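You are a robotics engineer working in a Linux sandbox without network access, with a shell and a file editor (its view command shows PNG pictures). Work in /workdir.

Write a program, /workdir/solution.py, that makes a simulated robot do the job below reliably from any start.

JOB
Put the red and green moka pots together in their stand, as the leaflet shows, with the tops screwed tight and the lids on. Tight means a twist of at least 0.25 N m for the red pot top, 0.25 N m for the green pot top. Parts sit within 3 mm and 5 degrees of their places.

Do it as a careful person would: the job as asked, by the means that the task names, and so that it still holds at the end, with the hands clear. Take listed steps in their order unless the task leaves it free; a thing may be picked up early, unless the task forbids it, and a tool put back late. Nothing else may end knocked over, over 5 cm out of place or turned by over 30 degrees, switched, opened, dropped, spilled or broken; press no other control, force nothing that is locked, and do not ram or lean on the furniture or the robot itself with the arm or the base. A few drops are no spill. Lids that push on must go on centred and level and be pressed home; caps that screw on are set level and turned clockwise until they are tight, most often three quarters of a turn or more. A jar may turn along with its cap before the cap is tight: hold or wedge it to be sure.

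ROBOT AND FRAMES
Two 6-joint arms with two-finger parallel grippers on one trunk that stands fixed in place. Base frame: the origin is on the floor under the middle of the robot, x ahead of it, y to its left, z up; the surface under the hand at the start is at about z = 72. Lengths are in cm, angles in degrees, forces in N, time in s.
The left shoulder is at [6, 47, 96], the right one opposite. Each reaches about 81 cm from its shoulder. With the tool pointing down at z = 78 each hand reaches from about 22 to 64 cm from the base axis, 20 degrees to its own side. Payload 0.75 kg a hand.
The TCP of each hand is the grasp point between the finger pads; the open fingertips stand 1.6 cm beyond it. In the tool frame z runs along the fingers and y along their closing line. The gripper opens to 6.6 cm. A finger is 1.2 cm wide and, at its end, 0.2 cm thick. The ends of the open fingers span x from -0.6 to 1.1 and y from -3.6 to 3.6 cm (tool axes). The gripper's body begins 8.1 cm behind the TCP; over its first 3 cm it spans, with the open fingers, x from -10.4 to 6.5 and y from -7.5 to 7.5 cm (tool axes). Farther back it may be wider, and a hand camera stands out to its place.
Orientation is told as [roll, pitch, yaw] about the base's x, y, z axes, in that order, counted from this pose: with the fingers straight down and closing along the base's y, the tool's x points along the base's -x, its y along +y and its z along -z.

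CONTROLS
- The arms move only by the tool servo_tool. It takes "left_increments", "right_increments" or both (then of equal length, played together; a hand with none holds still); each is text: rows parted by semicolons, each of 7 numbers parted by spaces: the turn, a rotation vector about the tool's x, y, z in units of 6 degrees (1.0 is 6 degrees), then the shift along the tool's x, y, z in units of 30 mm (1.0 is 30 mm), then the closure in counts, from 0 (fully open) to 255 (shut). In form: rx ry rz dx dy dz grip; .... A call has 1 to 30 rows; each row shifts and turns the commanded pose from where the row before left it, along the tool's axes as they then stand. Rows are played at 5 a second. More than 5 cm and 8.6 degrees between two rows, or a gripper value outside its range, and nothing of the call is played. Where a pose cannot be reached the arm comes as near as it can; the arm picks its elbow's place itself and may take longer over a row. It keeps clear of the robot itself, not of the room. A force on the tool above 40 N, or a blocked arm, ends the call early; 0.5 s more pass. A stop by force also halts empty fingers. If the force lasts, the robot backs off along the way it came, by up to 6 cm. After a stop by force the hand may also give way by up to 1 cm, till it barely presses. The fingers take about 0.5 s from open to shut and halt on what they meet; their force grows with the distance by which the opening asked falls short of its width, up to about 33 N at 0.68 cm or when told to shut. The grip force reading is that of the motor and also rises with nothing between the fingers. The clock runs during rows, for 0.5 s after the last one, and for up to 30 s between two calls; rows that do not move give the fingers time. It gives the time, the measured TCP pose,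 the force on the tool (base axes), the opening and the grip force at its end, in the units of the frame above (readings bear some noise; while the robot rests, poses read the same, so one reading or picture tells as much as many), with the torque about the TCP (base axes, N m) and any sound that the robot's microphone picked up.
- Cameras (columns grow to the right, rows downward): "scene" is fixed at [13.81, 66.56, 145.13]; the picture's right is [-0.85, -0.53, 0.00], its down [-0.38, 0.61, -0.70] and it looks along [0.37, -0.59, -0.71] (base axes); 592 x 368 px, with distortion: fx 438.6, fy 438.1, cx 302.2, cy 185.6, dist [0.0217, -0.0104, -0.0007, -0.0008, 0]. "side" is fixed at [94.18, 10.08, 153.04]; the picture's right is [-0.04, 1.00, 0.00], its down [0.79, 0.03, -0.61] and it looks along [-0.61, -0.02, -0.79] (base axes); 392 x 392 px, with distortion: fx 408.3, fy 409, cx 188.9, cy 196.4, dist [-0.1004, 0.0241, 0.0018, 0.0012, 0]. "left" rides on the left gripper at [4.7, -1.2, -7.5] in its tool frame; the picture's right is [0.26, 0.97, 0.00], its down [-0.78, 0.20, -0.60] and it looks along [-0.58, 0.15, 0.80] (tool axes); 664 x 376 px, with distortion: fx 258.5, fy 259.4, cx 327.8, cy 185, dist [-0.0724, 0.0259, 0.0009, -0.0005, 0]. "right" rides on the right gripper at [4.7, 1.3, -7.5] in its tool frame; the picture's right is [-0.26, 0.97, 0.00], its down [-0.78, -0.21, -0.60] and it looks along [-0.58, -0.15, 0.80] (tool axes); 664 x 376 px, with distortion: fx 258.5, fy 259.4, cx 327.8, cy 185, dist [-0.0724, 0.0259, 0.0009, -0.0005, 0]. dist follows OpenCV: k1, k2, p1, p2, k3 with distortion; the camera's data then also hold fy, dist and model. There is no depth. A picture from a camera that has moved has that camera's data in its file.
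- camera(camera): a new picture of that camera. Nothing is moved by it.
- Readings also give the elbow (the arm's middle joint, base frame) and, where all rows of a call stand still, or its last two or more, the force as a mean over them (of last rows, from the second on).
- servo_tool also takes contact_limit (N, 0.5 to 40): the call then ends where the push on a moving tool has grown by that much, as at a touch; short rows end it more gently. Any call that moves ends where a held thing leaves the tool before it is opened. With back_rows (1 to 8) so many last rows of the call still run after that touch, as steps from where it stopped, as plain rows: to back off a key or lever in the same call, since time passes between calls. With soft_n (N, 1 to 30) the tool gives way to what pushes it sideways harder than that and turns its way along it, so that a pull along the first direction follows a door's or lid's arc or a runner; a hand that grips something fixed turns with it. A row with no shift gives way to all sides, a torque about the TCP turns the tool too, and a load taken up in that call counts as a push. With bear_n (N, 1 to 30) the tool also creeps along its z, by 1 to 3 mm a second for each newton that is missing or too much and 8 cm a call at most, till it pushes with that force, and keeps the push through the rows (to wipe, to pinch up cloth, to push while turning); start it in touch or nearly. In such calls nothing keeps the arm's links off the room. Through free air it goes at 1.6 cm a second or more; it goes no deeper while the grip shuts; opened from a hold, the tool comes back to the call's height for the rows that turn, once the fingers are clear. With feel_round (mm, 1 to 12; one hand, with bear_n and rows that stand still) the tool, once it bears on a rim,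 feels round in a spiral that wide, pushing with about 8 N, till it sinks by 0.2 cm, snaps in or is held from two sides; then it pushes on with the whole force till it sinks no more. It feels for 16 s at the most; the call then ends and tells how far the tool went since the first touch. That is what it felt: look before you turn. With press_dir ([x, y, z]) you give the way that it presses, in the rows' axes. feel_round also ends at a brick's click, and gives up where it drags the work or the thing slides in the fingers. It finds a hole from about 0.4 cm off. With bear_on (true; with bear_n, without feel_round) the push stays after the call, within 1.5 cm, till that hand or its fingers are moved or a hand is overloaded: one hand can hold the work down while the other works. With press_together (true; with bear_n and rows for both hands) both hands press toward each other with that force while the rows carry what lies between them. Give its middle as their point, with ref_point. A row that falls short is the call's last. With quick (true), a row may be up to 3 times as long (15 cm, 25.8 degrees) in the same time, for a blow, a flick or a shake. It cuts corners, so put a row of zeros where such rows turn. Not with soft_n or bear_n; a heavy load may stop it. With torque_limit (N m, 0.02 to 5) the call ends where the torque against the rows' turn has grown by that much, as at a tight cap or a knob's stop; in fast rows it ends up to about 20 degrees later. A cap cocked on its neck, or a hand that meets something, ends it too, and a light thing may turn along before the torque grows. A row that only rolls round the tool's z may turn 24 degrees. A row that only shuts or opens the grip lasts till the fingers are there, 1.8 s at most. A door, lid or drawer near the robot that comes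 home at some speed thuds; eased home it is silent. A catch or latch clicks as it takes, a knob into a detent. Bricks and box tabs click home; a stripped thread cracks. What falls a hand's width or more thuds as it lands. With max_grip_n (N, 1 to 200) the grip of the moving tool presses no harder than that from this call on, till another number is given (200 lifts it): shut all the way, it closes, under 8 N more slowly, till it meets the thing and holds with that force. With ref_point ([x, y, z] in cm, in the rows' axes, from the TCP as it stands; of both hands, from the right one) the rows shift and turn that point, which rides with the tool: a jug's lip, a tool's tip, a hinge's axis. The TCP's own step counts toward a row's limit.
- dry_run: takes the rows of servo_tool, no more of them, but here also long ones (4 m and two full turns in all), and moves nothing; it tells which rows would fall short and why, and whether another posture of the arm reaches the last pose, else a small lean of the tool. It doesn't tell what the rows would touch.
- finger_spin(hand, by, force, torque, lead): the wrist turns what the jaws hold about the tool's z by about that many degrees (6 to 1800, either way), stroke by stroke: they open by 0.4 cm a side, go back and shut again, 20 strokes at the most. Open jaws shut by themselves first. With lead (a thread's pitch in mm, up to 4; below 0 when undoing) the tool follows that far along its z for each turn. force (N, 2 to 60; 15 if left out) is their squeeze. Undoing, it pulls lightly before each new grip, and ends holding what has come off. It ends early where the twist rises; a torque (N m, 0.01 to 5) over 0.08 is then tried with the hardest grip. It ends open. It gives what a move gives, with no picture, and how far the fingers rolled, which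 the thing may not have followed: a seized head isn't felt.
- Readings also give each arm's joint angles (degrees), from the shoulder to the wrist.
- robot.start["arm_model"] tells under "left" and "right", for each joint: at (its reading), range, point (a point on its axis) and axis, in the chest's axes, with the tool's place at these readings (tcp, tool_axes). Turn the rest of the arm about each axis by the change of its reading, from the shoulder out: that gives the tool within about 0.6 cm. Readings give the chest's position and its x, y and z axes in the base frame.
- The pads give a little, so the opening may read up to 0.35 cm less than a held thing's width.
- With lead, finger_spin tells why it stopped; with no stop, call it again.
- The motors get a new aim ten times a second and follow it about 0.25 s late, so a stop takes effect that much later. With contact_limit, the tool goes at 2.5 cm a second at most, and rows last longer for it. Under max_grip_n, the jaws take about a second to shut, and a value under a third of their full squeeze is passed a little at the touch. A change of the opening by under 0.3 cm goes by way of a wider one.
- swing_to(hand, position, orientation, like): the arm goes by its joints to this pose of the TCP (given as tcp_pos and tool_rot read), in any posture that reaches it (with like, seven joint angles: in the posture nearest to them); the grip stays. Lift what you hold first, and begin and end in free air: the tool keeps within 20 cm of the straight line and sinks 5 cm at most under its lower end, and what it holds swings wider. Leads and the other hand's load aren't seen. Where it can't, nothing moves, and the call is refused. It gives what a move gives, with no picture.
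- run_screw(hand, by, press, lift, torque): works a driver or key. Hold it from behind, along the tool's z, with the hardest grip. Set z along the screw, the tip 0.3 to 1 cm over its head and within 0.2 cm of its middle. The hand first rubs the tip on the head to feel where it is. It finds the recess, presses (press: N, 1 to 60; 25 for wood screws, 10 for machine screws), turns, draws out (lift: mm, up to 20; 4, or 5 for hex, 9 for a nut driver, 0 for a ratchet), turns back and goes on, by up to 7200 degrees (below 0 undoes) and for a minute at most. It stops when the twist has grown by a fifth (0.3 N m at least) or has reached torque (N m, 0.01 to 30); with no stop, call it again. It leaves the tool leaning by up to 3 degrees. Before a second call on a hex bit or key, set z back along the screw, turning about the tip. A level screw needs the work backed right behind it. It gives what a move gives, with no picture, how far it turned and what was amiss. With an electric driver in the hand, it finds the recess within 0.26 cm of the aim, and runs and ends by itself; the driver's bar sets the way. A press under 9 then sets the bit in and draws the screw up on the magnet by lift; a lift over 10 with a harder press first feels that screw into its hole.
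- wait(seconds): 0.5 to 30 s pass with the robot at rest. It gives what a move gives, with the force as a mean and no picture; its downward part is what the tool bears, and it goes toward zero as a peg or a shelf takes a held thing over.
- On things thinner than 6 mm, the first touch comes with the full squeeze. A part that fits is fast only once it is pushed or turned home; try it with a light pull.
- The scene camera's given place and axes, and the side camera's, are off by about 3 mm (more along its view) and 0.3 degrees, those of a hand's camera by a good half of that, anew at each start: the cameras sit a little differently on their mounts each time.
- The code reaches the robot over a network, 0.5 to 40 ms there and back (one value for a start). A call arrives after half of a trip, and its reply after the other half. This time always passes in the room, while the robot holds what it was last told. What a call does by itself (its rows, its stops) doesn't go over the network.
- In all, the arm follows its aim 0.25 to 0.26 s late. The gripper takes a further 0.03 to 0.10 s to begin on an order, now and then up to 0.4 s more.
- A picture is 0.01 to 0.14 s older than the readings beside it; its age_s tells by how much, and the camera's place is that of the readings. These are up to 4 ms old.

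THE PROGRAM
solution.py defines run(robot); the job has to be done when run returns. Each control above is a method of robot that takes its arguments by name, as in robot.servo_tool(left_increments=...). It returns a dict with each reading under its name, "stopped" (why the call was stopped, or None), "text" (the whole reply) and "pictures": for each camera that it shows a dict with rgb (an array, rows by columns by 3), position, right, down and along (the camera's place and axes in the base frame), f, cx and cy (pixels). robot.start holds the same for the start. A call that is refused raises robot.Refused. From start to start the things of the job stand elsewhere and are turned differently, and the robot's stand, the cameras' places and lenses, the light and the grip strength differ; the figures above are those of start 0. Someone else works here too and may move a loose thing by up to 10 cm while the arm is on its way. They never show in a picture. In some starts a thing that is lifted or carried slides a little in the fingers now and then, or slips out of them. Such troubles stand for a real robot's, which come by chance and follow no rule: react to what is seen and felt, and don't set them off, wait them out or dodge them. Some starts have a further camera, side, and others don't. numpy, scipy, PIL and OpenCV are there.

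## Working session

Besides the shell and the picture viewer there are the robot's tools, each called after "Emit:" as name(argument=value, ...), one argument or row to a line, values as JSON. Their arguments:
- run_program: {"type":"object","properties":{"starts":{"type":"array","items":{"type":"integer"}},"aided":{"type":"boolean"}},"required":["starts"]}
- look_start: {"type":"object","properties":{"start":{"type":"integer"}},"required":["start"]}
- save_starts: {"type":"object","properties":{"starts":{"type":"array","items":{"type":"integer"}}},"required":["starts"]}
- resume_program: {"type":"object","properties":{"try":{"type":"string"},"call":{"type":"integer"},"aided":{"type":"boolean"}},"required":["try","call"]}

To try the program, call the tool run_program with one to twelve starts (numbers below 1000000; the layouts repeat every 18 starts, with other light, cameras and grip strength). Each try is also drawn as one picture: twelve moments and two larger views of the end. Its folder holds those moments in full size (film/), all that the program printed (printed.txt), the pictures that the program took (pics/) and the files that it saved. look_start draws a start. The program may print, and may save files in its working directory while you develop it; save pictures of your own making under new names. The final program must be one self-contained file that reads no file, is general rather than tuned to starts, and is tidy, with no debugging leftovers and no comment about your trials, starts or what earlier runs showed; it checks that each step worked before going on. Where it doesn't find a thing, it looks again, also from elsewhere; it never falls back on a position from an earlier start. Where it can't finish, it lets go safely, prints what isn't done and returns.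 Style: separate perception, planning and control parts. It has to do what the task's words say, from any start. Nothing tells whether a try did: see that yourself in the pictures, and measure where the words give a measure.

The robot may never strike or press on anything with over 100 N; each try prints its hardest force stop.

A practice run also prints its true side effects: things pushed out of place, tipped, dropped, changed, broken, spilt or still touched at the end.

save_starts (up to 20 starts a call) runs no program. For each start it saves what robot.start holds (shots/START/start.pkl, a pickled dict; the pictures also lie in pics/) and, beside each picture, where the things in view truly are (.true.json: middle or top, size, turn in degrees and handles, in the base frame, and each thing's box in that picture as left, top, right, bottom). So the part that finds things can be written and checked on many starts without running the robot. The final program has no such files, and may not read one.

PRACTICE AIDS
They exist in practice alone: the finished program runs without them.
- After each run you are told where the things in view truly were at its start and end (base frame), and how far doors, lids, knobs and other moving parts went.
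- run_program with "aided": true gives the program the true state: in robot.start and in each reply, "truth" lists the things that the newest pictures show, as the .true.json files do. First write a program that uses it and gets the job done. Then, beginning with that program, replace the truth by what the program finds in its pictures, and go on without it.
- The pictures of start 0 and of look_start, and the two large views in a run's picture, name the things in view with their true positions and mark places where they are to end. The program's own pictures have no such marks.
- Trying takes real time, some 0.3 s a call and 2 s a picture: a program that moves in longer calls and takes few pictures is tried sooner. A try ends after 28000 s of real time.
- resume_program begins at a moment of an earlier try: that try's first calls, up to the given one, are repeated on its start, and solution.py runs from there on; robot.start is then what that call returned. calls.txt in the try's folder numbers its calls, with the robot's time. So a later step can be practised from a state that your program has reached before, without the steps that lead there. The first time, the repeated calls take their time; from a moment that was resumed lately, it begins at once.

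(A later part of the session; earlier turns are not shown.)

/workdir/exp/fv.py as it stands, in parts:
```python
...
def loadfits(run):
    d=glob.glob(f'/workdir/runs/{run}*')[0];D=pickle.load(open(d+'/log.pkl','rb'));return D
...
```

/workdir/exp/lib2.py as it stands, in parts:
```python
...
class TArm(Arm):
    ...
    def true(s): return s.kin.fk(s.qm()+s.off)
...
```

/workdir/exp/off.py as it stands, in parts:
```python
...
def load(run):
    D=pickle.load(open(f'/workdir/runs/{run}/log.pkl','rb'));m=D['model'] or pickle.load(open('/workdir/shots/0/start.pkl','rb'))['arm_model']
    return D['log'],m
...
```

```bash
cd /workdir && cat src/d_detect.py src/b_view.py
```

```text
# ======================================================================================
# Perception: finding the things
# ======================================================================================

BOARD_HEIGHT = 73.2  # about; it is measured
RESTING_HEIGHTS = (0.0, -1.2, POCKET_FLOOR, STAND_SIZE[2])  # over the board: it, the table, a pocket, the stand
LEAST_SUPPORT = 0.42  # share of an outline that must lie on edges
BOARD_OUTLINE = Outline.rectangle(*BOARD_SIZE, 0.0, 1.0)
STAND_OUTLINE = sum((Outline.rings([(radius, STAND_SIZE[2])]).shifted([along, 0, 0])
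                     for along, radius in POCKETS.values()), Outline.rectangle(*STAND_SIZE, 0.3))

# Blueness, greenness and lightness, counted from the board's.
BOARD_TINT, WOOD, COFFEE = (0.0, 0.0, 0.0), (-0.5, -0.02, -0.05), (-0.75, -0.03, -0.15)
WHITE, DARK_METAL = (-0.2, 0.0, 0.27), (-0.2, 0.01, -0.3)
PAINT = {"large": (-0.75, -0.21, -0.1), "small": (-0.09, 0.21, -0.1)}
SHADED_PAINT = {"large": (-0.47, -0.11, -0.6), "small": (-0.18, 0.09, -0.6)}


def patches(shape):
    """What a part looks like from above: inner radius, outer radius, height and tint of its patches."""
    return {"boiler": [(0.0, 1.3, shape.height, DARK_METAL)],
            "funnel": [(0.0, 1.3, shape.rings[0][1], COFFEE)],
            "gasket": [(shape.radius - 0.5, shape.radius - 0.2, 0.8, WHITE), (0.0, 0.9, 0.55, BOARD_TINT)],
            "plate": [(0.7, 1.3, 0.15, WHITE)],
            "top": [(0.8, 2.0, shape.height, SHADED_PAINT[shape.size])],
            "lid": [(1.2, 2.2, 0.8, PAINT[shape.size])]}[shape.kind]


@dataclass(eq=False)
class Thing:
    outline: Outline
    pose: Pose          # of its foot; a top's x axis points along its handle
    shape: Shape = None

    def __str__(self):
        return str(self.shape or "stand")

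    @property
    def middle(self):
        """The middle of a part's upper rim."""
        return self.pose.to_world([0.0, 0.0, self.shape.rings[0][1]])


def tints(tone):
    red, green, blue = np.moveaxis(np.log(tone + 0.05), -1, 0)
    return np.stack([blue - red, green - (red + blue) / 2, (red + green + blue) / 3], -1)


def likeness(tint, wanted):
    """From 1 for the wanted tint down to 0 for a very different one."""
    spread = np.array([0.07, 0.04, 0.35]) + [0.2, 0.25, 0.0] * np.abs(wanted)
    return 1 / (1 + (((tint - wanted) / spread) ** 2).sum(-1) / 4)


def balanced(views, board):
    """The views that show enough of the board, with their tints counted from the board's."""
    ticks = (np.arange(1 - size / 2, size / 2 - 0.9, 0.5) for size in BOARD_SIZE)
    points = board.to_world(np.stack(np.meshgrid(*ticks, [0.0]), -1).reshape(-1, 3))
    kept = []
    for view in views:
        tint = tints(view.tone)
        seen = sample(tint, view.project(points))[view.sees(points)]
        if len(seen) > 150:
            view.tint = np.float32(tint - np.median(seen[seen[:, 0] >= np.median(seen[:, 0])], axis=0))
            kept.append(view)
    return kept


class Chart:
    """Views redrawn from straight above, as they meet level planes."""

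    def __init__(self, views, middle, half_size, cell):
        self.views, self.cell, self.layers = views, cell, {}
        xs, ys = (centre + np.arange(-half, half + cell / 2, cell) for centre, half in zip(middle, half_size))
        self.grid = np.stack(np.meshgrid(xs, ys, [middle[2]], indexing="ij"), -1)[:, :, 0]

    def layer(self, height):
        """Sums over the views, at this height: their weights, tints and doubled edge directions."""
        height = round(height, 2)
        if height not in self.layers:
            coarse = cv2.resize(self.grid, None, fx=0.25, fy=0.25) + UP * height
            shares = [self.share(view, coarse) for view in self.views]
            self.layers[height] = np.dstack([sum(planes) for planes in zip(*shares)])
        return self.layers[height]

    def share(self, view, coarse):
        ray, size = view.camera.point - coarse, self.grid.shape[1::-1]
        sharpness = cv2.resize(np.float32(20 * ray[..., 2] / (ray ** 2).sum(2)).clip(0, 1), size)
        pixels = cv2.resize(np.float32(view.project(coarse)), size)
        tone, free, tint = (cv2.remap(image, pixels, None, cv2.INTER_LINEAR)
                            for image in (view.tone, view.free, view.tint))
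        weight, soft = (free > 0.99) * sharpness ** 2, cv2.GaussianBlur(tone, (5, 5), 0.8)
        by_x, by_y = (cv2.Sobel(soft, -1, *order, scale=1 / 8) for order in ((0, 1), (1, 0)))
        cos, sin = (cv2.transform(part, np.ones((1, 3))) for part in (by_x ** 2 - by_y ** 2, 2 * by_x * by_y))
        gain = weight / (cv2.magnitude(cos, sin) + 0.025 ** 2)
        return [weight, *(weight * plane for plane in cv2.split(tint)), gain * cos, gain * sin]

    def offsets(self, reach):
        ticks = np.arange(-math.ceil(reach / self.cell), math.ceil(reach / self.cell) + 1) * self.cell
        return np.meshgrid(ticks, ticks, indexing="ij")

    @staticmethod
    def gather(image, kernel):
        return cv2.filter2D(np.float32(image), -1, np.float32(kernel), borderType=cv2.BORDER_CONSTANT)

    def tint(self, height):
        sums = self.layer(height)
        return sums[..., 1:4] / (sums[..., :1] + 1e-4)

    def patch_tint(self, inner, outer, height):
        distance = np.hypot(*self.offsets(outer))
        kernel = (distance >= inner) & (distance <= outer)
        sums = self.gather(self.layer(height)[..., :4], kernel / kernel.sum())
        return sums[..., 1:] / (sums[..., :1] + 1e-3)

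    def ring_score(self, radius, height):
        """For each place: how much of a ring around it lies on edges, from -1 to 1."""
        x, y = self.offsets(radius + 3 * self.cell)
        kernel, angle = np.exp(-((np.hypot(x, y) - radius) / self.cell) ** 2), 2 * np.arctan2(y, x)
        kernel, sums = kernel / kernel.sum(), self.layer(height)
        edges = self.gather(sums[..., 4], kernel * np.cos(angle)) + self.gather(sums[..., 5], kernel * np.sin(angle))
        return edges / (self.gather(sums[..., 0], kernel) + 0.1)

    def part_score(self, shape, lift):
        """For each place: how much it looks as if this part stood there, `lift` over the board."""
        score = sum(radius * self.ring_score(radius, height + lift) for radius, height in shape.rings)
        score = score / sum(radius for radius, _ in shape.rings)
        if shape.kind == "plate":  # unlike a gasket, it has no hole
            score -= self.ring_score(shape.radius - 0.7, 0.15 + lift).clip(0)
        score = score.clip(0)
        for inner, outer, height, tint in patches(shape):
            score = score * likeness(self.patch_tint(inner, outer, height + lift), tint)
        return score

    def best_box(self, merit, size, yaws):
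        """The box in which the merit stands out most from the merit just around it, and by how much."""
        x, y = self.offsets(norm(size) / 2 + 3)
        scores = []
        for yaw in yaws:
            beyond = np.maximum(np.abs(x * math.cos(yaw) + y * math.sin(yaw)) - size[0] / 2,
                                np.abs(y * math.cos(yaw) - x * math.sin(yaw)) - size[1] / 2)
            inside, around = beyond < 0, (beyond > 0) & (beyond < 2)
            scores.append(self.gather(merit, inside / inside.sum() - around / around.sum()))
        which, row, column = np.unravel_index(np.argmax(scores), (len(yaws),) + merit.shape)
        return upright(self.grid[row, column], yaws[which]), np.max(scores)


def glimpse_board(views):
    """Where the blue board lies, roughly, or None. Its x axis points to the robot's left."""
    for view in views:
        view.tint = np.float32(tints(view.tone))
    chart = Chart(views, (45.0, 0.0, BOARD_HEIGHT), (35, 65), 0.5)
    blue, green, _ = cv2.split(chart.tint(0.0))
    pose, contrast = chart.best_box((blue - 2 * np.abs(green)).clip(0, 0.2), BOARD_SIZE, rad(np.arange(60, 121, 2)))
    return pose if contrast > 0.02 else None


def find_board(views):
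    pose = glimpse_board(views)
    if pose is None:
        return None
    fit = fit_outline(views, BOARD_OUTLINE, pose, [1, 1, 0.3, 1e-4, 1e-4, 0.03], reaches=(10, 6, 4, 3, 2))
    return Thing(BOARD_OUTLINE, fit.pose)


def find_stand(views, board):
    """The stand, with its x axis pointing from the large pocket to the small one, or None."""
    chart = Chart(balanced(views, board), board.point, (24, 34), 0.25)
    tint = chart.tint(STAND_SIZE[2])
    pose, _ = chart.best_box(likeness(tint, WOOD) * (1 - likeness(tint, BOARD_TINT)), STAND_SIZE[:2],
                             rad(np.arange(0, 180, 3)))
    fits = [fit_outline(chart.views, STAND_OUTLINE, pose.turned(UP * flip, pose.point),
                        [1, 1, 0.2, 1e-4, 1e-4, 0.05], reaches=(8, 5, 3, 2, 1.5)) for flip in (0, np.pi)]
    best = max(fits, key=lambda fit: fit.support)
    return Thing(STAND_OUTLINE, best.pose) if best.support > 0.4 else None


def handle_yaw(views, shape, foot):
    """The bearing of a top's handle, from the edges of its bar and of the spout opposite."""
    rim = shape.radius
    outline = Outline.lines([[(rim + 0.3, y), (rim + 2.0, y)] for y in (-0.38, 0.38)], shape.height - 1.0, 0.1)
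    outline += Outline.lines([[(-rim - 0.5, 0), (-rim + 0.1, y)] for y in (-0.85, 0.85)], shape.height, 0.1)
    yaws = rad(np.arange(0, 360, 1.5))
    axes = np.array([turn(UP * yaw).T for yaw in yaws])
    scores = edge_scores(views, foot + outline.points @ axes, outline.tangents @ axes)
    return yaws[ndimage.gaussian_filter1d(scores, 1.5, mode="wrap").argmax()]


def find_parts(views, board, shapes, taken=(), lifts=(0.0,), near=None):
    """Those of the parts that show in the views, away from the things that are `taken`."""
    area = (board.point, (22, 33)) if near is None else (at_height(near, board.point[2]), (17, 17))
    chart = Chart(balanced(views, board), *area, 0.125)
    to_holder = np.min([norm(chart.grid - board.to_world(place), axis=2) for place in HOLDERS], axis=0)
    candidates = []
    for i, shape in enumerate(shapes):
        for lift in {*lifts, RAIL_HEIGHT * (shape.kind == "plate")}:
            score = chart.part_score(shape, lift) * (shape.kind == "funnel" or to_holder > 2.0)
            peaks = (score == ndimage.maximum_filter(score, 15)) & (score > 0.2)
            candidates += [(value, i, foot + UP * lift) for value, foot in zip(score[peaks], chart.grid[peaks])
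                           if all(norm((foot - other.pose.point)[:2]) > other.shape.radius for other in taken)]
    sites, feet, scores = [], {}, np.zeros((len(shapes), len(candidates)))
    for value, i, foot in sorted(candidates, key=lambda candidate: -candidate[0]):
        site = next((j for j, other in enumerate(sites) if norm((foot - other)[:2]) < 3.3), len(sites))
        if site == len(sites):
            sites.append(foot)
        if value > scores[i, site]:
            scores[i, site], feet[i, site] = value, foot
    found = {}
    for i, site in zip(*linear_sum_assignment(scores, maximize=True)):
        if scores[i, site] > 0.25:
            shape, outline = shapes[i], Outline.rings(shapes[i].rings)
            fit = fit_outline(chart.views, outline, upright(feet[i, site]), [0.3, 0.3, 0.02, 1e-4, 1e-4, 1e-4],
                              reaches=(3, 2, 1.5))
            if fit.support > 0.32:
                yaw = handle_yaw(chart.views, shape, fit.pose.point) if shape.kind == "top" else 0.0
                found[shape] = Thing(outline, upright(fit.pose.point, yaw), shape)
    return found


def shows(views, thing):
    """Whether a thing's outline lies on edges in the views."""
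    return fit_outline(views, thing.outline, thing.pose, [0.2, 0.2, 0.1, 0.01, 0.01, 1e-3], (2, 1.5)).support > LEAST_SUPPORT


def measure(view, thing, span=0.8, rise=0.1, tilt=0.005):
    """The pose of a thing that is about where it is thought to be, or None if it isn't there.

    It may be `span` to the side, `rise` higher or lower, and tilted by `tilt`.
    """
    spread = [1, 1, rise, tilt, tilt, 1e-3 if thing.shape else 0.03]
    fits = [fit_outline([view], thing.outline, pose, spread, reaches=(3, 2.5, 2, 1.5, 1.5))
            for pose in [thing.pose, *search_outline(view, thing.outline, thing.pose, span)]]
    fit = max(fits, key=lambda fit: fit.support - 0.1 * norm(fit.pose.point - thing.pose.point))
    return fit.pose if fit.seen > 0.1 and fit.support > LEAST_SUPPORT else None


# ======================================================================================
# Perception: pictures and edges
# ======================================================================================

# Outline of the finger on the tool's +y side, with y counted from its pad.
FINGER_OUTLINE = np.array(
    [(x, y, 1.65) for x in (-0.6, 0.8) for y in (0.0, 0.3)]
    + [(x, y, -3.7) for x in (-2.9, 1.3) for y in (0.3, 2.2)]
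    + [(1.9, 1.2, -3.7), (1.9, 2.6, -3.7)]
    + [(x, y, -6.0) for x in (-3.5, 1.6) for y in (0.3, 4.0)])


def sample(image, pixels):
    """Bilinear samples of an image at an array of (column, row) places."""
    flat = np.asarray(pixels, np.float32).reshape(-1, 2)
    padded = np.vstack([flat, np.zeros((-len(flat) % 512, 2), np.float32)]).reshape(-1, 512, 2)
    values = cv2.remap(image, padded, None, cv2.INTER_LINEAR, borderMode=cv2.BORDER_CONSTANT)
    values = values.reshape(-1, *image.shape[2:])[:len(flat)]
    return values.reshape(pixels.shape[:-1] + image.shape[2:])


class View:
    """A picture and the camera that took it."""

    def __init__(self, picture):
        self.rgb = np.ascontiguousarray(picture["rgb"])
        self.focal = np.array([picture["f"], picture.get("fy", picture["f"])], float)
        self.middle = np.array([picture["cx"], picture["cy"]], float)
        self.distortion = np.array(picture.get("dist", np.zeros(5)), float)
        axes = nearest_rotation(np.array([picture[k] for k in ("right", "down", "along")]).T)
        self.camera = Pose(np.array(picture["position"], float), axes)
        self.tone = cv2.GaussianBlur(self.rgb.astype(np.float32) / 255, (0, 0), 0.6) ** 0.7
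        self.free = np.zeros(self.rgb.shape[:2], np.float32)  # 1 where the picture shows the room
        self.free[4:-4, 4:-4] = 1

    def hide(self, points):
        """Leaves the convex thing with these corner points out of the picture's free part."""
        hull = cv2.convexHull(self.project(points).round().astype(np.int32))
        cv2.fillConvexPoly(self.free, hull, 0)
        cv2.polylines(self.free, [hull], True, 0, 6)

    def project(self, points):
        local = self.camera.to_local(points)
        depth = np.maximum(local[..., 2], 0.05)
        x, y = local[..., 0] / depth, local[..., 1] / depth
        r2 = np.minimum(x * x + y * y, 9.0)
        k1, k2, p1, p2, k3 = self.distortion
        gain = 1 + r2 * (k1 + r2 * (k2 + r2 * k3))
        bent = np.stack([x * gain + 2 * p1 * x * y + p2 * (r2 + 2 * x * x),
                         y * gain + p1 * (r2 + 2 * y * y) + 2 * p2 * x * y], -1)
        return np.clip(bent * self.focal + self.middle, -4000, 4000)

    def undistort(self, pixels):
        matrix = np.diag(np.r_[self.focal, 1.0])
        matrix[:2, 2] = self.middle
        pixels = np.asarray(pixels, float).reshape(-1, 1, 2)
        flat = cv2.undistortPointsIter(pixels, matrix, self.distortion, None, None, (3, 30, 1e-8))
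        return flat.reshape(-1, 2)

    def sees(self, points):
        return sample(self.free, self.project(points)) > 0.99

    def normals(self, points, tangents):
        """Pixels of points on a curve and the curve's normals in the picture."""
        pixels = self.project(points)
        along = self.project(points + 0.01 * tangents) - pixels
        along /= norm(along, axis=-1, keepdims=True) + 1e-12
        return pixels, np.stack([-along[..., 1], along[..., 0]], -1)

    def trace(self, points, tangents, reach):
        """Looks for the edge within `reach` pixels of each point on a curve."""
        pixels, normals = self.normals(points, tangents)
        steps = np.arange(-reach - 0.75, reach + 0.8, 0.25)
        profile = sample(self.tone, pixels[:, None] + steps[:, None] * normals[:, None])
        change, steps = profile[:, 4:] - profile[:, :-4], steps[2:-2]
        strength = norm(change, axis=2)
        peak = np.zeros(strength.shape, bool)
        peak[:, 1:-1] = (strength[:, 1:-1] >= strength[:, :-2]) & (strength[:, 1:-1] > strength[:, 2:])
        merit = peak * np.sqrt(strength) * np.exp(-0.5 * (steps / reach) ** 2)
        rows, best = np.arange(len(points)), np.clip(merit.argmax(1), 1, len(steps) - 2)
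        before, top, after = (strength[rows, best + k] for k in (-1, 0, 1))
        fine = np.clip(0.5 * (before - after) / (before - 2 * top + after - 1e-9), -1, 1)
        visible = sample(self.free, pixels) > 0.99
        found = visible & (merit.max(1) > 0)
        slope = np.stack([((self.project(points + 0.01 * axis) - pixels) * normals).sum(1) / 0.01
                          for axis in np.eye(3)], 1)
        return Trace(steps[best] + 0.25 * fine, slope, top * found, np.sign(change[rows, best].sum(1)), visible)


class HandView(View):
    """A hand camera's picture, with the arm's readings when it was taken."""

    def __init__(self, picture, side, joints, read_tool, opening):
        super().__init__(picture)
        self.side, self.joints, self.tool = side, joints, read_tool
        self.mount = Pose(read_tool.to_local(self.camera.point), read_tool.axes.T @ self.camera.axes)
        for sign in (1, -1):
            self.hide(read_tool.to_world((FINGER_OUTLINE + [0, opening / 2, 0]) * [1, sign, 1]))


@dataclass
class Trace:
    offset: np.ndarray    # pixels from each point to its edge
    slope: np.ndarray     # pixels that the point moves that way for a cm along x, y and z
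    strength: np.ndarray
    sign: np.ndarray      # 1 where the picture gets brighter that way
    visible: np.ndarray


def edge_weights(strength, miss, reach):
    return strength ** 2 / (strength ** 2 + 0.04 ** 2) / (1 + (miss / (0.4 * reach)) ** 2) ** 2


@dataclass
class Outline:
    """Edges of a thing as points with tangents, in the thing's own frame."""
    points: np.ndarray
    tangents: np.ndarray

    @staticmethod
    def rings(rings, spacing=0.2):
        points, tangents = [], []
        for radius, height in rings:
            count = max(16, int(2 * np.pi * radius / spacing))
            angle = np.arange(count) * 2 * np.pi / count
            cos, sin, one = np.cos(angle), np.sin(angle), np.ones(count)
            points.append(np.c_[radius * cos, radius * sin, height * one])
            tangents.append(np.c_[-sin, cos, 0 * one])
        return Outline(np.vstack(points), np.vstack(tangents))

    @staticmethod
    def lines(lines, height, spacing=0.2):
        points, tangents = [], []
        for start, end in np.array(lines, float):
            count = max(1, int(norm(end - start) / spacing))
            share = (np.arange(count)[:, None] + 0.5) / count
            points.append(np.c_[start + share * (end - start), np.full(count, height)])
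            tangents.append(np.tile(np.r_[(end - start) / norm(end - start), 0.0], (count, 1)))
        return Outline(np.vstack(points), np.vstack(tangents))

    @staticmethod
    def rectangle(length, width, height, spacing):
        corners = np.array([(1, 1), (-1, 1), (-1, -1), (1, -1)]) * [length / 2, width / 2]
        return Outline.lines(list(zip(corners, np.roll(corners, -1, 0))), height, spacing)

    def shifted(self, shift):
        return Outline(self.points + shift, self.tangents)

    def __add__(self, other):
        return Outline(np.vstack([self.points, other.points]), np.vstack([self.tangents, other.tangents]))


@dataclass
class Fit:
    pose: Pose
    support: float  # share of the visible outline that lies on an edge
    seen: float     # share of the outline that is visible


def edge_scores(views, points, tangents):
    """How well each row of points, with their tangents, lies on edges in the views."""
    total, count = 0.0, 0.0
    for view in views:
        pixels, normals = view.normals(points, tangents)
        soft = cv2.GaussianBlur(view.tone, (0, 0), 1.0)
        slope_x, slope_y = (sample(cv2.Sobel(soft, -1, *order), pixels) for order in ((1, 0), (0, 1)))
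        across = norm(slope_x * normals[..., :1] + slope_y * normals[..., 1:], axis=-1)
        along = norm(slope_x * normals[..., 1:] - slope_y * normals[..., :1], axis=-1)
        visible = sample(view.free, pixels) > 0.99
        total = total + (visible * (across - 2 * along).clip(0) / (across + 0.25)).sum(1)
        count = count + visible.sum(1)
    return total / (count + 0.25 * points.shape[1])


def search_outline(view, outline, pose, span, step=0.07):
    """The few level shifts of `pose`, within `span`, at which the outline lies best on edges."""
    ticks = np.arange(-span, span + 1e-6, step)
    shifts = np.stack(np.meshgrid(ticks, ticks, [0.0]), -1).reshape(-1, 1, 3)
    scores = edge_scores([view], pose.to_world(outline.points[::2]) + shifts, outline.tangents[::2] @ pose.axes.T)
    peaks = scores * (scores == ndimage.maximum_filter(scores.reshape(len(ticks), -1), 3).ravel())
    return [pose.shifted(shift) for shift in shifts[np.argsort(-peaks)[:3], 0]]


def fit_outline(views, outline, pose, spread, reaches=(4, 3, 2, 1.5, 1.5)):
    """Refines `pose` so that the outline lies on the edges in the views.

    `spread` is how far the pose may be off: three shifts and three turns along its own axes.
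    Bright things bleed into dark ones in a picture; that shift is fitted along with the pose.
    """
    start, bleed = pose, 0.1
    frame = np.kron(np.eye(2), start.axes)
    prior = np.zeros((7, 7))
    prior[:6, :6] = frame @ np.diag(1 / np.square(spread)) @ frame.T
    prior[6, 6] = 1 / 0.1 ** 2
    for reach in reaches:
        points, tangents = pose.to_world(outline.points), outline.tangents @ pose.axes.T
        traces = [view.trace(points, tangents, reach) for view in views]
        rows = np.vstack([np.c_[trace.slope, np.cross(points - pose.point, trace.slope), -trace.sign]
                          for trace in traces])
        offset = np.concatenate([trace.offset for trace in traces])
        strength = np.concatenate([trace.strength for trace in traces])
        wanted = np.r_[pose.error_to(start), 0.1]
        step = np.r_[np.zeros(6), bleed]
        for _ in range(4):
            weighted = rows.T * edge_weights(strength, offset - rows @ step, reach)
            step = np.linalg.solve(weighted @ rows + prior, weighted @ offset + prior @ wanted)
        pose, bleed = Pose(pose.point + step[:3], turn(step[3:6]) @ pose.axes), step[6]
    visible = np.concatenate([trace.visible for trace in traces])
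    hits = (np.abs(offset - rows @ step) < 0.6) & (strength > 0.025)
    return Fit(pose, hits.sum() / max(visible.sum(), 1), visible.mean())
```

```bash
cd /workdir && cat exp/j1.py exp/go.py build.sh exp/fv.py exp/pv.py; ls runs; ls shots | head -40; cat shots/0/*side*.true.json 2>/dev/null | head -30
```

```text
# dev wrapper: records pictures, fits, truth and job states
import time,traceback,copy,os,sys
NAMES={('boiler','large'):'large boiler',('boiler','small'):'small boiler',('funnel','large'):'large filled funnel',('funnel','small'):'small filled funnel',('gasket','large'):'large gasket',('gasket','small'):'small gasket',('plate','large'):'large filter plate',('plate','small'):'small filter plate',('top','large'):'red pot top',('top','small'):'green pot top',('lid','large'):'red pot lid',('lid','small'):'green pot lid'}
G={'fits':[]};LOG=open('log.txt','w')
def log(*a): print(*a,file=LOG,flush=True)
def tfoot(thing):
    T=G['R'].truth;n=NAMES[thing.shape.kind,thing.shape.size] if thing.shape else 'pot stand'
    if n not in T: return None,None
    t=T[n];c=at_height(t['centre'],t['foot_top_z'][0])
    return (c+1.6*level(rad(t['yaw'])) if thing.shape and thing.shape.kind=='top' else c),t
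_fit=fit_outline
def fit_outline(*a,**k):
    G.setdefault('all',[]).append(_fit(*a,**k));return G['all'][-1]
_measure=measure
def measure(view,thing,*a,**k):
    prior=thing.pose;G['all']=[];r=_measure(view,thing,*a,**k);f=next((x for x in G['all'] if x.pose is r),None) or max(G['all'],key=lambda x:x.support);c,t=tfoot(thing);who=sys._getframe(1).f_code.co_name;who2=sys._getframe(2).f_code.co_name
    i=len(G['R'].log)-1
    G['fits'].append(dict(kw=k,pic=i,who=who,who2=who2,key=thing.shape and (thing.shape.kind,thing.shape.size),prior=(prior.point,prior.axes),fit=(f.pose.point,f.pose.axes),support=f.support,seen=f.seen,free=np.packbits(view.free>.5),cal=G['job'].arms[view.side].calibration.values.copy()))
    log('  [%d #%d] %s/%s %s'%(i,G['R'].n,who2,who,thing),f.pose.point,'d',f.pose.point-prior.point,'tilt',deg(f.pose.axes[:2,2]).round(1),'sup %.2f seen %.2f'%(f.support,f.seen),'' if r else 'NONE','' if c is None else '| true %s off %s t%s y%s'%(c.round(1),f.pose.point-c,t['tilt'],t['yaw']))
    return r
def state(job):
    b=job.bench;P=lambda p:(p.point,p.axes);h=job.hold
    return dict(arms={s:(a.calibration.values,a.command,a.command_known,a.closure) for s,a in job.arms.items()},side=job.arm.side,board=P(b.board.pose),stand=P(b.stand.pose),parts={(s.kind,s.size):P(p.pose) for s,p in b.parts.items()},placed=[(s.kind,s.size) for s in b.placed],tight=[(s.kind,s.size) for s in job.tight],home=job.stand_home,drags=job.drags,hold=h and ((h.part.shape.kind,h.part.shape.size),dict(vars(h.move)),P(h.grasp)),model=job.readings['arm_model'])
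def restore(job,S):
    for s,a in job.arms.items(): a.calibration.values,a.command,a.command_known,a.closure=S['arms'][s]
    job.arm=job.arms[S['side']]
    job.bench=b=Bench(Thing(BOARD_OUTLINE,Pose(*S['board'])),Thing(STAND_OUTLINE,Pose(*S['stand'])),{SHAPES[k]:Thing(Outline.rings(SHAPES[k].rings),Pose(*p),SHAPES[k]) for k,p in S['parts'].items()})
    b.placed={SHAPES[k] for k in S['placed']};job.tight={SHAPES[k] for k in S['tight']};job.stand_home=S['home'];job.drags=S['drags']
    job.planner=Planner({s:a.chain for s,a in job.arms.items()},b)
    if S['hold']:
        k,m,g=S['hold'];job.hold=Hold(b.parts[SHAPES[k]],Move(**m),Pose(*g));job.hold.view=job.arm.look();job.check_hold(job.hold.view)
def wrapm(cls,name,before=None,after=None):
    f=getattr(cls,name)
    def g(s,*a,**k):
        n=G['R'].n
        if before: before(s,*a,**k)
        r=f(s,*a,**k)
        if after: after(s,n,r,*a,**k)
        return r
    g.__code__=g.__code__.replace(co_name=name);setattr(cls,name,g)
def brief(A):
    L=A.readings;d=A.side;P=A.pose
    return 'p %s F %s M %s w %s %s'%(P.point,L[d+'_contact_force'],L[d+'_moment'],L[d+'_grip_width'],L[d+'_finger_force'])
def b_step(job):
    n=G['R'].n+G['n0'];G['states'][n]=copy.deepcopy(state(job));log('== step at call',n,'t %.0f real %.0f'%(job.readings['time_s'],time.time()-G['t0']))
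    if G.get('stop') and G['stop'](job): raise Impasse('dev stop')
wrapm(Job,'step',b_step)
wrapm(Job,'recover',lambda j,s:log('!! SETBACK',s,'| lost',s.lost))
wrapm(Planner,'move',after=lambda p,n,m,part:log('pick',part,m and '%s lean %.0f yaw %.0f->%.0f cost %.1f spot %s'%(m.side,deg(m.lean),deg(m.pick_yaw),deg(m.place_yaw),m.cost,m.spot)))
wrapm(Job,'drag_stand',lambda j,s:log('drag',s))
wrapm(Arm,'settle',after=lambda A,n,r,goal,tip=(0,0,0),**k:log('  settle',r,G['R'].n-n,A.error(goal,tip)[:3],deg(A.error(goal,tip)[3:])))
wrapm(Arm,'sink',after=lambda A,n,r,goal,tip=(0,0,0),**k:log('  sink left %.2f'%r,G['R'].n-n,A.error(goal,tip)[:2],brief(A)))
def b_rise(A,*a,**k): G['p']=A.pose.point
wrapm(Arm,'rise',b_rise,lambda A,n,r,*a,**k:log('  rise',G['R'].n-n,A.pose.point-G['p'],r or ''))
wrapm(Arm,'set_opening',after=lambda A,n,r,*a,**k:log('  grip',a,brief(A),r or ''))
def b_roll(A,*a,**k): G['room']=A.roll_room
wrapm(Arm,'roll',b_roll,lambda A,n,r,ang,*a,**k:log('  roll %.0f did %.0f'%(deg(ang),deg(G['room']-A.roll_room)),k,'#',G['R'].n,brief(A),'tilt %.1f'%deg(A.pose.tilt),(r or '')[:90]))
wrapm(Job,'check_hold',after=lambda j,n,r,v:log('    grasp',j.hold.grasp.point,deg(j.hold.grasp.axes[:2,2]).round(1)))
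_run=run
def dev_run(robot,resume=None,stop=None):
    R=G['R']=Rec(robot);G.update(states={},t0=time.time(),n0=0,stop=stop)
    init=Job.__init__
    if resume:
        S=pickle.load(open('/workdir/runs/%s/states.pkl'%resume[0],'rb'))[resume[1]];G['n0']=resume[1];R.start=dict(R.start,arm_model=S['model'])
        Job.first_survey=lambda job:restore(job,S)
    def init2(job,r): init(job,r);G['job']=job
    Job.__init__=init2
    try: _run(R)
    except Exception: traceback.print_exc(file=sys.stdout)
    finally:
        print('calls',R.n,'pics',len(R.log),'t',R.last['time_s'],'real %.0f'%(time.time()-G['t0']))
        pickle.dump(G['states'],open('states.pkl','wb'));R.save(fits=G['fits'])
def run(robot): dev_run(robot)
#!/bin/bash
cd /workdir
CORE=$(ls src/*.py | sort -V | tr '\n' ' ')
case "$1" in
 core) cat $(cat src/ORDER) exp/dbg.py "${@:2}" > solution.py;;
 final) cat $(cat src/ORDER) > solution.py;;
esac
python3 -c "import ast;ast.parse(open('solution.py').read())"
"""show logged fits: fv.py RUN pic[:k] ..."""
from off import *
import glob
def loadfits(run):
    d=glob.glob(f'/workdir/runs/{run}*')[0];D=pickle.load(open(d+'/log.pkl','rb'));return D
def fview(D,f,mask=True):
    v=view_of(D['log'][f['pic']],D['model'],f['cal'])
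    if mask: v.free=np.unpackbits(f['free'])[:v.free.size].reshape(v.free.shape).astype(np.float32)
    return v
def thing_of(f,which='prior'):
    sh=f['key'] and SHAPES[f['key']];return Thing(Outline.rings(sh.rings) if sh else STAND_OUTLINE,Pose(*f[which]),sh)
if __name__=='__main__':
    D=loadfits(sys.argv[1]);ims=[];lab=[]
    for a in sys.argv[2:]:
        p,k=(list(map(int,a.split(':')))+[0])[:2];f=[f for f in D['fits'] if f['pic']==p][k];v=fview(D,f);t=thing_of(f,'fit')
        o=Outline(t.outline.points[::2],t.outline.tangents[::2]);o=Outline(o.points[v.sees(t.pose.to_world(o.points))],None)
        ims.append(cv2.resize(draw(v,o,t.pose,3,half=85 if t.shape else 170),(510,510)));lab.append(f'{a} {t} {f["support"]:.2f}')
    mont(ims,'/workdir/v/m.png',min(3,len(ims)),1,lab)
"""show logged pictures: pv.py RUN ids"""
from fv import *
D=loadfits(sys.argv[1]);ids=list(map(int,sys.argv[2:]))
mont([D['log'][i]['pic']['rgb'][:,:,::-1].copy() for i in ids],'/workdir/v/m.png',2,1,ids)
002_start4
003_start0
004_start0
004_start2
004_start5
005_start0
006_start0
007_start0
008_start0
009_start0
010_start0
011_start0
012_start0
013_start0
014_start0
015_start0
016_start0
017_start0
018_start0
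018_start1
018_start2
018_start3
018_start4
018_start5
018_start6
018_start7
018_start8
019_start10
019_start11
019_start12
019_start13
019_start14
019_start15
019_start16
019_start17
019_start21
019_start9
020_start16
021_start0
021_start34
0
1
10
11
12
13
14
15
16
17
2
3
4
5
6
7
8
9
all.pkl
```

```bash
cd /workdir && cat exp/dbg.py; sed -n 1,200p runs/021_start34/log.txt | cut -c1-230 | sed -n 30,110p; cat runs/021_start34/printed.txt | cut -c1-300 | head -60
```

```text
import pickle
np.set_printoptions(precision=2,suppress=True,linewidth=200)
class Rec:
    """records pictures and truth"""
    def __init__(s,robot):
        s.r=robot;s.start=robot.start;s.Refused=robot.Refused;s.last=dict(robot.start);s.log=[];s.truth={};s.tag='';s.n=0;s.note(robot.start);s.f=open('trace.txt','w')
    def note(s,r):
        for t in (r.get('truth') or []): s.truth[t['name']]=t
    def __getattr__(s,name):
        def f(**k):
            r=getattr(s.r,name)(**k);s.last.update(r);s.note(r);s.n+=1
            if name!='camera':
                d='left' if ('left_increments' in k or k.get('hand')=='left') else 'right'
                s.f.write(f"{s.n} {name} {d} rows {k.get(d+'_increments','').count(';')+1} { {a:b for a,b in k.items() if not a.endswith('increments')} } p {r.get(d+'_tcp_pos')} rot {r.get(d+'_tool_rot')} F {r.get(d+'_contact_force')} M {r.get(d+'_moment')} w {r.get(d+'_grip_width')} {r.get(d+'_finger_force')} {[l for l in r['text'].split(chr(10)) if not l.startswith(('left','right','chest','time','stops so'))]}\n");s.f.flush()
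            if name=='camera': s.log.append(dict(tag=s.tag,n=s.n,cam=k['camera'],pic=r['pictures'][k['camera']],truth=dict(s.truth),read={k:v for k,v in s.last.items() if k not in('pictures','text','truth')}))
            return r
        return f
    def save(s,**k): pickle.dump(dict(log=s.log,model=s.start.get('arm_model'),**k),open('log.pkl','wb'))
def tr(R,*ns):
    for n in ns:
        t=R.truth[n];print('   truth',n,t['centre'],'yaw',t['yaw'],'tilt',t['tilt'],t['foot_top_z'])
def show(A,tag):
    L=A.readings;d=A.side;P=A.pose
    print(tag,'#',A.robot.n,'p',P.point,'rpy',Rotation.from_matrix(P.axes@TOOL_DOWN).as_euler('xyz',degrees=True).round(1),'F',L[d+'_contact_force'],'M',L[d+'_moment'],'w',L[d+'_grip_width'],L[d+'_finger_force'],[l[:150] for l in L['text'].split('\n') if not l.startswith(('left','right','chest','time','stops so'))] or '')
CALX={'left':np.array([0.27,0.48,-0.33,-1.76,1.48,1.54,0.14,0.03,0.11,0.11,-0.28,-0.03]),'right':np.array([0.67,0.26,0,-1.15,-0.38,0.73,-0.08,0.08,-0.02,0.01,-0.11,-0.01])}
def arms0(robot):
    R=Rec(robot);rd=dict(robot.start)
    if 'arm_model' not in rd: rd['arm_model']=pickle.load(open('/workdir/shots/0/start.pkl','rb'))['arm_model']
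    out=[]
    for s in('left','right'):
        A=Arm(R,rd,s);x=CALX[s].copy();x[:6]=rad(x[:6]);x[9:]=rad(x[9:]);A.calibration.values=x;out.append(A)
    return R,*out
DEBUG=[]
  [29 #128] check_hold/check_hold small boiler [40.23 16.94 77.85] d [ 0.03 -0.05 -0.1 ] tilt [-0.9  0.2] sup 0.68 seen 0.85  | true [40.6 17.1 77.7] off [-0.37 -0.16  0.15] t2 y-17.0
    grasp [-0.17 -0.08  4.03] [0.1 0.8]
  [29 #128] check_stack/check_stand stand [39.77 22.84 73.26] d [-0.07 -0.02  0.04] tilt [0. 0.] sup 0.87 seen 0.24  | true [40.2 23.  73.2] off [-0.43 -0.16  0.06] t0 y-90.0
  settle False 10 [ 0.12  0.06 -1.96] [-0.   -0.08  0.07]
  sink left 0.67 18 [-0.06 -0.  ] p [39.78 16.96 78.81] F [-1.1, 1.1, 10.2] M [0.21, 0.27, -0.06] w 5.08 19.7
  [30 #158] put_in_place/check_stand stand [39.84 22.8  73.2 ] d [ 0.07 -0.04 -0.01] tilt [ 0. -0.] sup 1.00 seen 0.14  | true [40.2 23.  73.2] off [-0.36 -0.2   0.  ] t0 y-90.0
  grip (6.6,) p [40.04 17.18 78.8 ] F [-0.8, 0.4, -0.3] M [-0.22, -0.18, 0.01] w 6.6 0.0 
  rise 8 [-0.09  0.03  3.03] 
  [31 #170] put_in_place/let_go small boiler [39.91 16.85 74.83] d [0.03 0.01 0.05] tilt [0.7 0.1] sup 0.76 seen 1.00  | true [40.3 17.  74.7] off [-0.39 -0.15  0.13] t0 y-17.0
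== step at call 170 t 203 real 227
pick large funnel left lean 0 yaw -30->-28 cost 0.0 spot None
  [32 #172] step/pick large funnel [53.49 19.92 73.25] d [ 0.02  0.02 -0.  ] tilt [-0. -0.] sup 0.03 seen 1.00 NONE | true [48.8 24.5 73.2] off [ 4.69 -4.58  0.05] t180 y89.0
!! SETBACK the large funnel isn't where it was | lost large funnel
== step at call 268 t 378 real 389
pick large funnel left lean 0 yaw -28->-28 cost 0.0 spot None
  [80 #270] step/pick large funnel [39.85 28.91 75.61] d [-0.01  0.02 -0.1 ] tilt [ 0.7 -0.1] sup 0.49 seen 1.00  | true [48.8 24.5 73.2] off [-8.95  4.41  2.41] t180 y89.0
== step at call 270 t 386 real 394
pick small funnel left lean 0 yaw -23->-42 cost 0.0 spot None
  [81 #272] step/pick small funnel [53.81 26.93 73.26] d [-0.01  0.    0.01] tilt [-0.2  0.3] sup 0.89 seen 1.00  | true [54.1 27.1 73.2] off [-0.29 -0.17  0.06] t0 y-179.0
  settle True 2 [-0.06 -0.11 -1.38] [ 0.11 -0.06 -0.09]
  sink left -0.04 4 [ 0.06 -0.04] p [53.79 26.97 78.74] F [-3.0, 0.1, 3.1] M [0.09, 0.27, 0.02] w 5.4 0.1
  grip (0.0, 12) p [53.92 26.87 78.57] F [8.5, -2.7, 6.2] M [0.04, 0.31, 0.06] w 3.9 11.8 
  [82 #281] check_hold/check_hold small funnel [53.76 26.97 73.35] d [-0.05  0.04  0.09] tilt [ 0.5 -0.3] sup 0.72 seen 0.76  | true [54.2 27.1 73.2] off [-0.44 -0.13  0.15] t1 y-178.0
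    grasp [0.19 0.03 5.22] [-0.5 -0. ]
  rise 7 [-0.12  0.02  1.95] 
== step at call 288 t 402 real 411
  [83 #290] check_hold/check_hold small funnel [43.64 20.66 82.18] d [-0.06 -0.05  0.09] tilt [-0.5  0.4] sup 0.62 seen 0.76  | true [44.1 20.7 81.9] off [-0.46 -0.04  0.28] t2 y163.0
    grasp [ 0.2  -0.05  5.14] [0.1 0.3]
  [83 #290] put_in_place/check_stack small boiler [39.96 16.83 74.76] d [-0.01 -0.03  0.05] tilt [-0.  0.] sup 0.69 seen 1.00  | true [40.3 17.  74.7] off [-0.34 -0.17  0.06] t0 y-17.0
  settle True 2 [-0.02 -0.01 -3.13] [-0.25 -0.08 -0.19]
  sink left 0.06 14 [0.02 0.07] p [40.11 16.64 81.71] F [-2.5, 2.5, 7.1] M [0.18, 0.31, 0.04] w 3.9 11.5
  [84 #308] put_in_place/check_stand stand [39.82 22.82 73.2 ] d [-0.03  0.02 -0.01] tilt [ 0. -0.] sup 0.95 seen 0.16  | true [40.2 23.  73.2] off [-0.38 -0.18 -0.  ] t0 y-90.0
  grip (5.35,) p [40.28 16.83 81.74] F [-0.7, 0.1, 4.7] M [0.13, 0.25, -0.02] w 5.4 0.1 
  rise 4 [-0.03  0.03  0.89] 
  [85 #316] put_in_place/let_go small funnel [39.87 16.93 75.88] d [-0.07  0.18  0.11] tilt [ 0.1 -1.2] sup 0.67 seen 1.00  | true [40.3 16.9 75.7] off [-0.43  0.03  0.18] t0 y164.0
== step at call 316 t 426 real 442
pick large gasket left lean 0 yaw -40->-28 cost 0.0 spot None
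  [86 #318] step/pick large gasket [29.43 18.86 73.26] d [-0.01  0.01  0.03] tilt [-0.3 -0.1] sup 0.87 seen 1.00  | true [29.8 19.  73.2] off [-0.37 -0.14  0.06] t0 y-122.0
  settle True 1 [-0.04 -0.07 -1.53] [-0.14  0.17  0.02]
  sink left 0.04 4 [ 0.13 -0.11] p [29.34 18.93 75.07] F [-1.0, 1.0, 4.9] M [0.19, 0.2, 0.07] w 6.59 0.1
  grip (0.0, 12) p [29.33 19.   74.96] F [-3.9, 1.8, 3.5] M [0.03, 0.01, -0.03] w 5.19 12.5 
  [87 #326] check_hold/check_hold large gasket [29.41 18.91 73.27] d [-0.02  0.05  0.01] tilt [ 0.6 -0.3] sup 0.86 seen 0.84  | true [29.8 19.  73.2] off [-0.39 -0.09  0.07] t0 y-121.0
    grasp [-0.13 -0.02  1.69] [-0.2  0.2]
  rise 4 [ 0.04 -0.02  1.12] 
== step at call 330 t 439 real 456
  [88 #332] check_hold/check_hold large gasket [40.12 23.44 82.89] d [-0.04  0.06  0.1 ] tilt [ 0.4 -1.5] sup 0.71 seen 0.84  | true [40.6 23.5 82.7] off [-0.48 -0.06  0.19] t1 y-109.0
    grasp [-0.06  0.02  1.59] [-1.2 -0.5]
  [88 #332] put_in_place/check_stack large funnel [39.9  28.92 75.6 ] d [-0.01  0.02 -0.11] tilt [0.1 0. ] sup 0.64 seen 1.00  | true [48.8 24.5 73.2] off [-8.9   4.42  2.4 ] t180 y89.0
  settle True 5 [ 0.05 -0.02 -1.33] [-0.09 -0.16 -0.11]
  sink left 0.71 9 [-0.05 -0.  ] p [39.86 28.96 82.31] F [1.1, -0.3, 9.7] M [0.11, 0.26, 0.02] w 5.23 12.4
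  [89 #348] put_in_place/check_stand stand [39.85 22.87 73.21] d [ 0.03  0.05 -0.01] tilt [0. 0.] sup 0.86 seen 0.25  | true [40.2 23.  73.2] off [-0.35 -0.13  0.01] t0 y-90.0
  grip (6.6,) p [40.06 29.2  82.32] F [-0.2, 0.6, 1.1] M [0.09, 0.28, 0.09] w 6.61 0.0 
  rise 4 [0.01 0.02 1.  ] 
  [90 #356] put_in_place/let_go large gasket [39.92 28.88 80.57] d [-0.04 -0.05 -0.15] tilt [-0.1  0.2] sup 0.80 seen 1.00  | true [40.3 29.  80.5] off [-0.38 -0.12  0.07] t0 y-109.0
== step at call 356 t 462 real 485
pick small gasket left lean 0 yaw -42->-42 cost 0.0 spot None
  [91 #358] step/pick small gasket [28.26 27.26 73.23] d [-0.02  0.01  0.03] tilt [-0.2  0.1] sup 0.85 seen 1.00  | true [28.6 27.4 73.2] off [-0.34 -0.14  0.03] t0 y-90.0
  settle True 2 [-0.02  0.05 -1.45] [ 0.13 -0.17 -0.03]
  sink left -0.01 4 [-0.04 -0.08] p [28.33 27.31 75.  ] F [1.0, 0.2, 4.9] M [0.17, 0.19, 0.06] w 5.99 0.1
  grip (0.0, 12) p [28.37 27.2  74.97] F [-0.5, 0.3, 2.7] M [-0.03, -0.04, 0.01] w 4.46 12.7 
  [92 #367] check_hold/check_hold small gasket [28.27 27.33 73.3 ] d [0.01 0.07 0.07] tilt [ 0.3 -0.4] sup 0.82 seen 0.82  | true [28.6 27.4 73.2] off [-0.33 -0.07  0.1 ] t0 y-90.0
    grasp [0.17 0.03 1.67] [-0.7 -0.2]
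  rise 3 [-0.22  0.02  0.6 ] 
== step at call 370 t 475 real 498
  [93 #372] check_hold/check_hold small gasket [39.06 11.69 81.81] d [ 0.01 -0.02 -0.  ] tilt [-0.  -1.1] sup 0.77 seen 0.82  | true [39.4 11.8 81.7] off [-0.34 -0.11  0.11] t1 y-90.0
    grasp [0.15 0.02 1.68] [-0.9 -0.4]
  [93 #372] put_in_place/check_stack small funnel [39.92 16.83 75.8 ] d [ 0.04 -0.01  0.08] tilt [0. 0.] sup 0.66 seen 1.00  | true [40.3 16.9 75.7] off [-0.38 -0.07  0.1 ] t0 y164.0
  settle True 4 [ 0.01 -0.04 -1.49] [-0.05 -0.14  0.04]
  sink left 0.62 8 [-0.05  0.04] p [40.04 16.71 81.52] F [-1.2, 1.0, 10.0] M [0.3, 0.15, 0.04] w 4.46 12.5
  [94 #386] put_in_place/check_stand stand [39.85 22.81 73.24] d [-0.   -0.06  0.02] tilt [-0. -0.] sup 1.00 seen 0.16  | true [40.2 23.  73.2] off [-0.35 -0.19  0.04] t0 y-90.0
  grip (5.95,) p [40.22 16.89 81.5 ] F [1.7, -3.2, 1.6] M [0.15, 0.19, 0.05] w 5.99 0.0 
  rise 4 [-0.13  0.11  0.82] 
  [95 #394] put_in_place/let_go small gasket [40.01 16.86 79.85] d [0.05 0.07 0.01] tilt [-0.7  0.1] sup 0.74 seen 1.00  | true [40.4 17.  79.8] off [-0.39 -0.14  0.05] t0 y-90.0
== step at call 394 t 497 real 529
pick large plate left lean 0 yaw -13->-28 cost 2.4 spot None
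  [96 #396] step/pick large plate [50.76 36.93 73.89] d [-0.   -0.02 -0.02] tilt [-0.  -0.2] sup 0.84 seen 0.91  | true [51.1 37.  73.9] off [-0.34 -0.07 -0.01] t0 y-90.0
  settle True 0 [-0.04 -0.05 -1.61] [-0.18  0.07  0.05]
  sink left -0.16 8 [ 0.16 -0.02] p [50.66 36.94 75.74] F [-8.0, 2.3, 2.8] M [-0.05, -0.25, 0.03] w 2.58 0.1
  grip (0.0, 12) p [50.67 36.93 75.73] F [-2.8, 1.0, 4.0] M [-0.02, 0.01, 0.0] w 1.12 11.4 
  [97 #407] check_hold/check_hold large plate [50.76 36.94 73.95] d [-0.    0.01  0.06] tilt [-0.2 -0.5] sup 0.97 seen 0.49  | true [51.1 37.  73.9] off [-0.34 -0.06  0.05] t0 y-90.0
    grasp [-0.1   0.03  1.78] [ 0.3 -0.6]
Setback: the large funnel isn't where it was
Setback: the large top isn't tight yet
Setback: the large top isn't tight yet
Setback: the large top isn't tight yet
Setback: the large top isn't tight yet
Setback: the large top isn't tight yet
Setback: the fingers met something on their way to the large top
Setback: the fingers met something on their way to the large top
Not finished: the fingers met something on their way to the large top
calls 804 pics 120 t 920.1 real 1025
```

```bash
cd /workdir/exp && cat > q1.py <<'E'
from fv import *
D=loadfits('021_start34')
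last=None
for i,l in enumerate(D['log'][:40]):
    t=l['truth'].get('large filled funnel')
    s=str({k:t[k] for k in t if k not in('box','name')}) if t else None
    if s!=last: print(i,l['n'],l['read']['time_s'],s)
    last=s
print(D['log'][31]['read']['time_s'],D['log'][32]['read']['time_s'])
E
python3 q1.py; grep -n "^17[01] " ../runs/021_start34/trace.txt | cut -c1-400; sed -n 168,175p ../runs/021_start34/calls.txt | cut -c1-200; ls ../runs/021_start34 ../runs/021_start34/film
python3 - <<'E'
import json,glob
for n in range(18):
    T={}
    for f in glob.glob(f'/workdir/shots/{n}/**/*.true.json',recursive=True):
        j=json.load(open(f)); 
        for t in (j if isinstance(j,list) else j.get('things',j)): T[t['name']]=t
    print(n,[(k,T[k]['centre'][:2],T[k]['foot_top_z']) for k in T if 'funnel' in k or 'holder' in k])
E
```

```text
0 3 5.7 {'centre': [53.8, 20.1, 75.9], 'size': [4.8, 4.8, 5.3], 'yaw': 148.0, 'tilt': 0, 'foot_top_z': [73.2, 78.5]}
32 172 205.6 {'centre': [48.8, 24.5, 75.9], 'size': [4.8, 4.8, 5.3], 'yaw': 89.0, 'tilt': 180, 'foot_top_z': [73.2, 78.5]}
202.8 205.6
139:171 servo_tool left rows 10 {} p [53.85, 20.11, 83.04] rot [3.0, -0.2, -36.2] F [-9.6, 4.4, 1.2] M [0.17, 0.21, -0.03] w 6.22 0.0 []
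168 201.5 s servo_tool
169 202.8 s servo_tool
170 202.8 s camera
171 205.6 s servo_tool
172 205.6 s camera
173 210.8 s servo_tool
174 210.8 s camera
175 215.9 s servo_tool
../runs/021_start34:
calls.txt
film
film.png
log.pkl
log.txt
pics
printed.txt
solution.py
states.pkl
trace.txt

../runs/021_start34/film:
00_0s.png
01_36s.png
02_60s.png
03_126s.png
04_156s.png
05_221s.png
06_281s.png
07_391s.png
08_482s.png
09_674s.png
10_793s.png
11_920s.png
0 [('large filled funnel', [57.7, 32.9], [73.2, 78.5]), ('small filled funnel', [55.4, -13.8], [73.2, 77.7])]
1 [('large filled funnel', [54.5, -15.8], [73.2, 78.5]), ('small filled funnel', [54.8, 12.6], [73.2, 77.7])]
2 [('large filled funnel', [57.3, -7.9], [73.2, 78.5]), ('small filled funnel', [51.7, 0.6], [73.2, 77.7])]
3 [('large filled funnel', [49.2, 8.0], [73.2, 78.5]), ('small filled funnel', [51.1, 17.7], [73.2, 77.7])]
4 [('large filled funnel', [51.5, 7.0], [73.2, 78.5]), ('small filled funnel', [51.5, 17.0], [73.2, 77.7])]
5 [('large filled funnel', [55.9, -16.6], [73.2, 78.5]), ('small filled funnel', [59.1, 13.6], [73.2, 77.7])]
6 [('large filled funnel', [45.8, -8.6], [73.2, 78.5]), ('small filled funnel', [57.6, 11.9], [73.2, 77.7])]
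7 [('large filled funnel', [53.9, 8.4], [73.2, 78.5]), ('small filled funnel', [47.3, 21.7], [73.2, 77.7])]
8 [('large filled funnel', [57.2, 3.1], [73.2, 78.5]), ('small filled funnel', [55.1, 10.3], [73.2, 77.7])]
9 [('large filled funnel', [57.9, 12.2], [73.2, 78.5]), ('small filled funnel', [54.8, -11.6], [73.2, 77.7])]
10 [('large filled funnel', [53.8, 9.6], [73.2, 78.5]), ('small filled funnel', [52.4, 32.5], [73.2, 77.7])]
11 [('large filled funnel', [56.5, 12.0], [73.2, 78.5]), ('small filled funnel', [59.7, 20.2], [73.2, 77.7])]
12 [('large filled funnel', [57.2, 14.0], [73.2, 78.5]), ('small filled funnel', [56.6, 28.3], [73.2, 77.7])]
13 [('large filled funnel', [54.1, 9.6], [73.2, 78.5]), ('small filled funnel', [49.7, -11.1], [73.2, 77.7])]
14 [('large filled funnel', [57.7, 38.7], [73.2, 78.5]), ('small filled funnel', [43.2, 26.7], [73.2, 77.7])]
15 [('large filled funnel', [49.1, 20.6], [73.2, 78.5]), ('small filled funnel', [35.5, 2.7], [73.2, 77.7])]
16 [('large filled funnel', [53.8, 20.0], [73.2, 78.5]), ('small filled funnel', [54.1, 27.0], [73.2, 77.7])]
17 [('large filled funnel', [53.4, -13.9], [73.2, 78.5]), ('small filled funnel', [55.6, 27.1], [73.2, 77.7])]
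```

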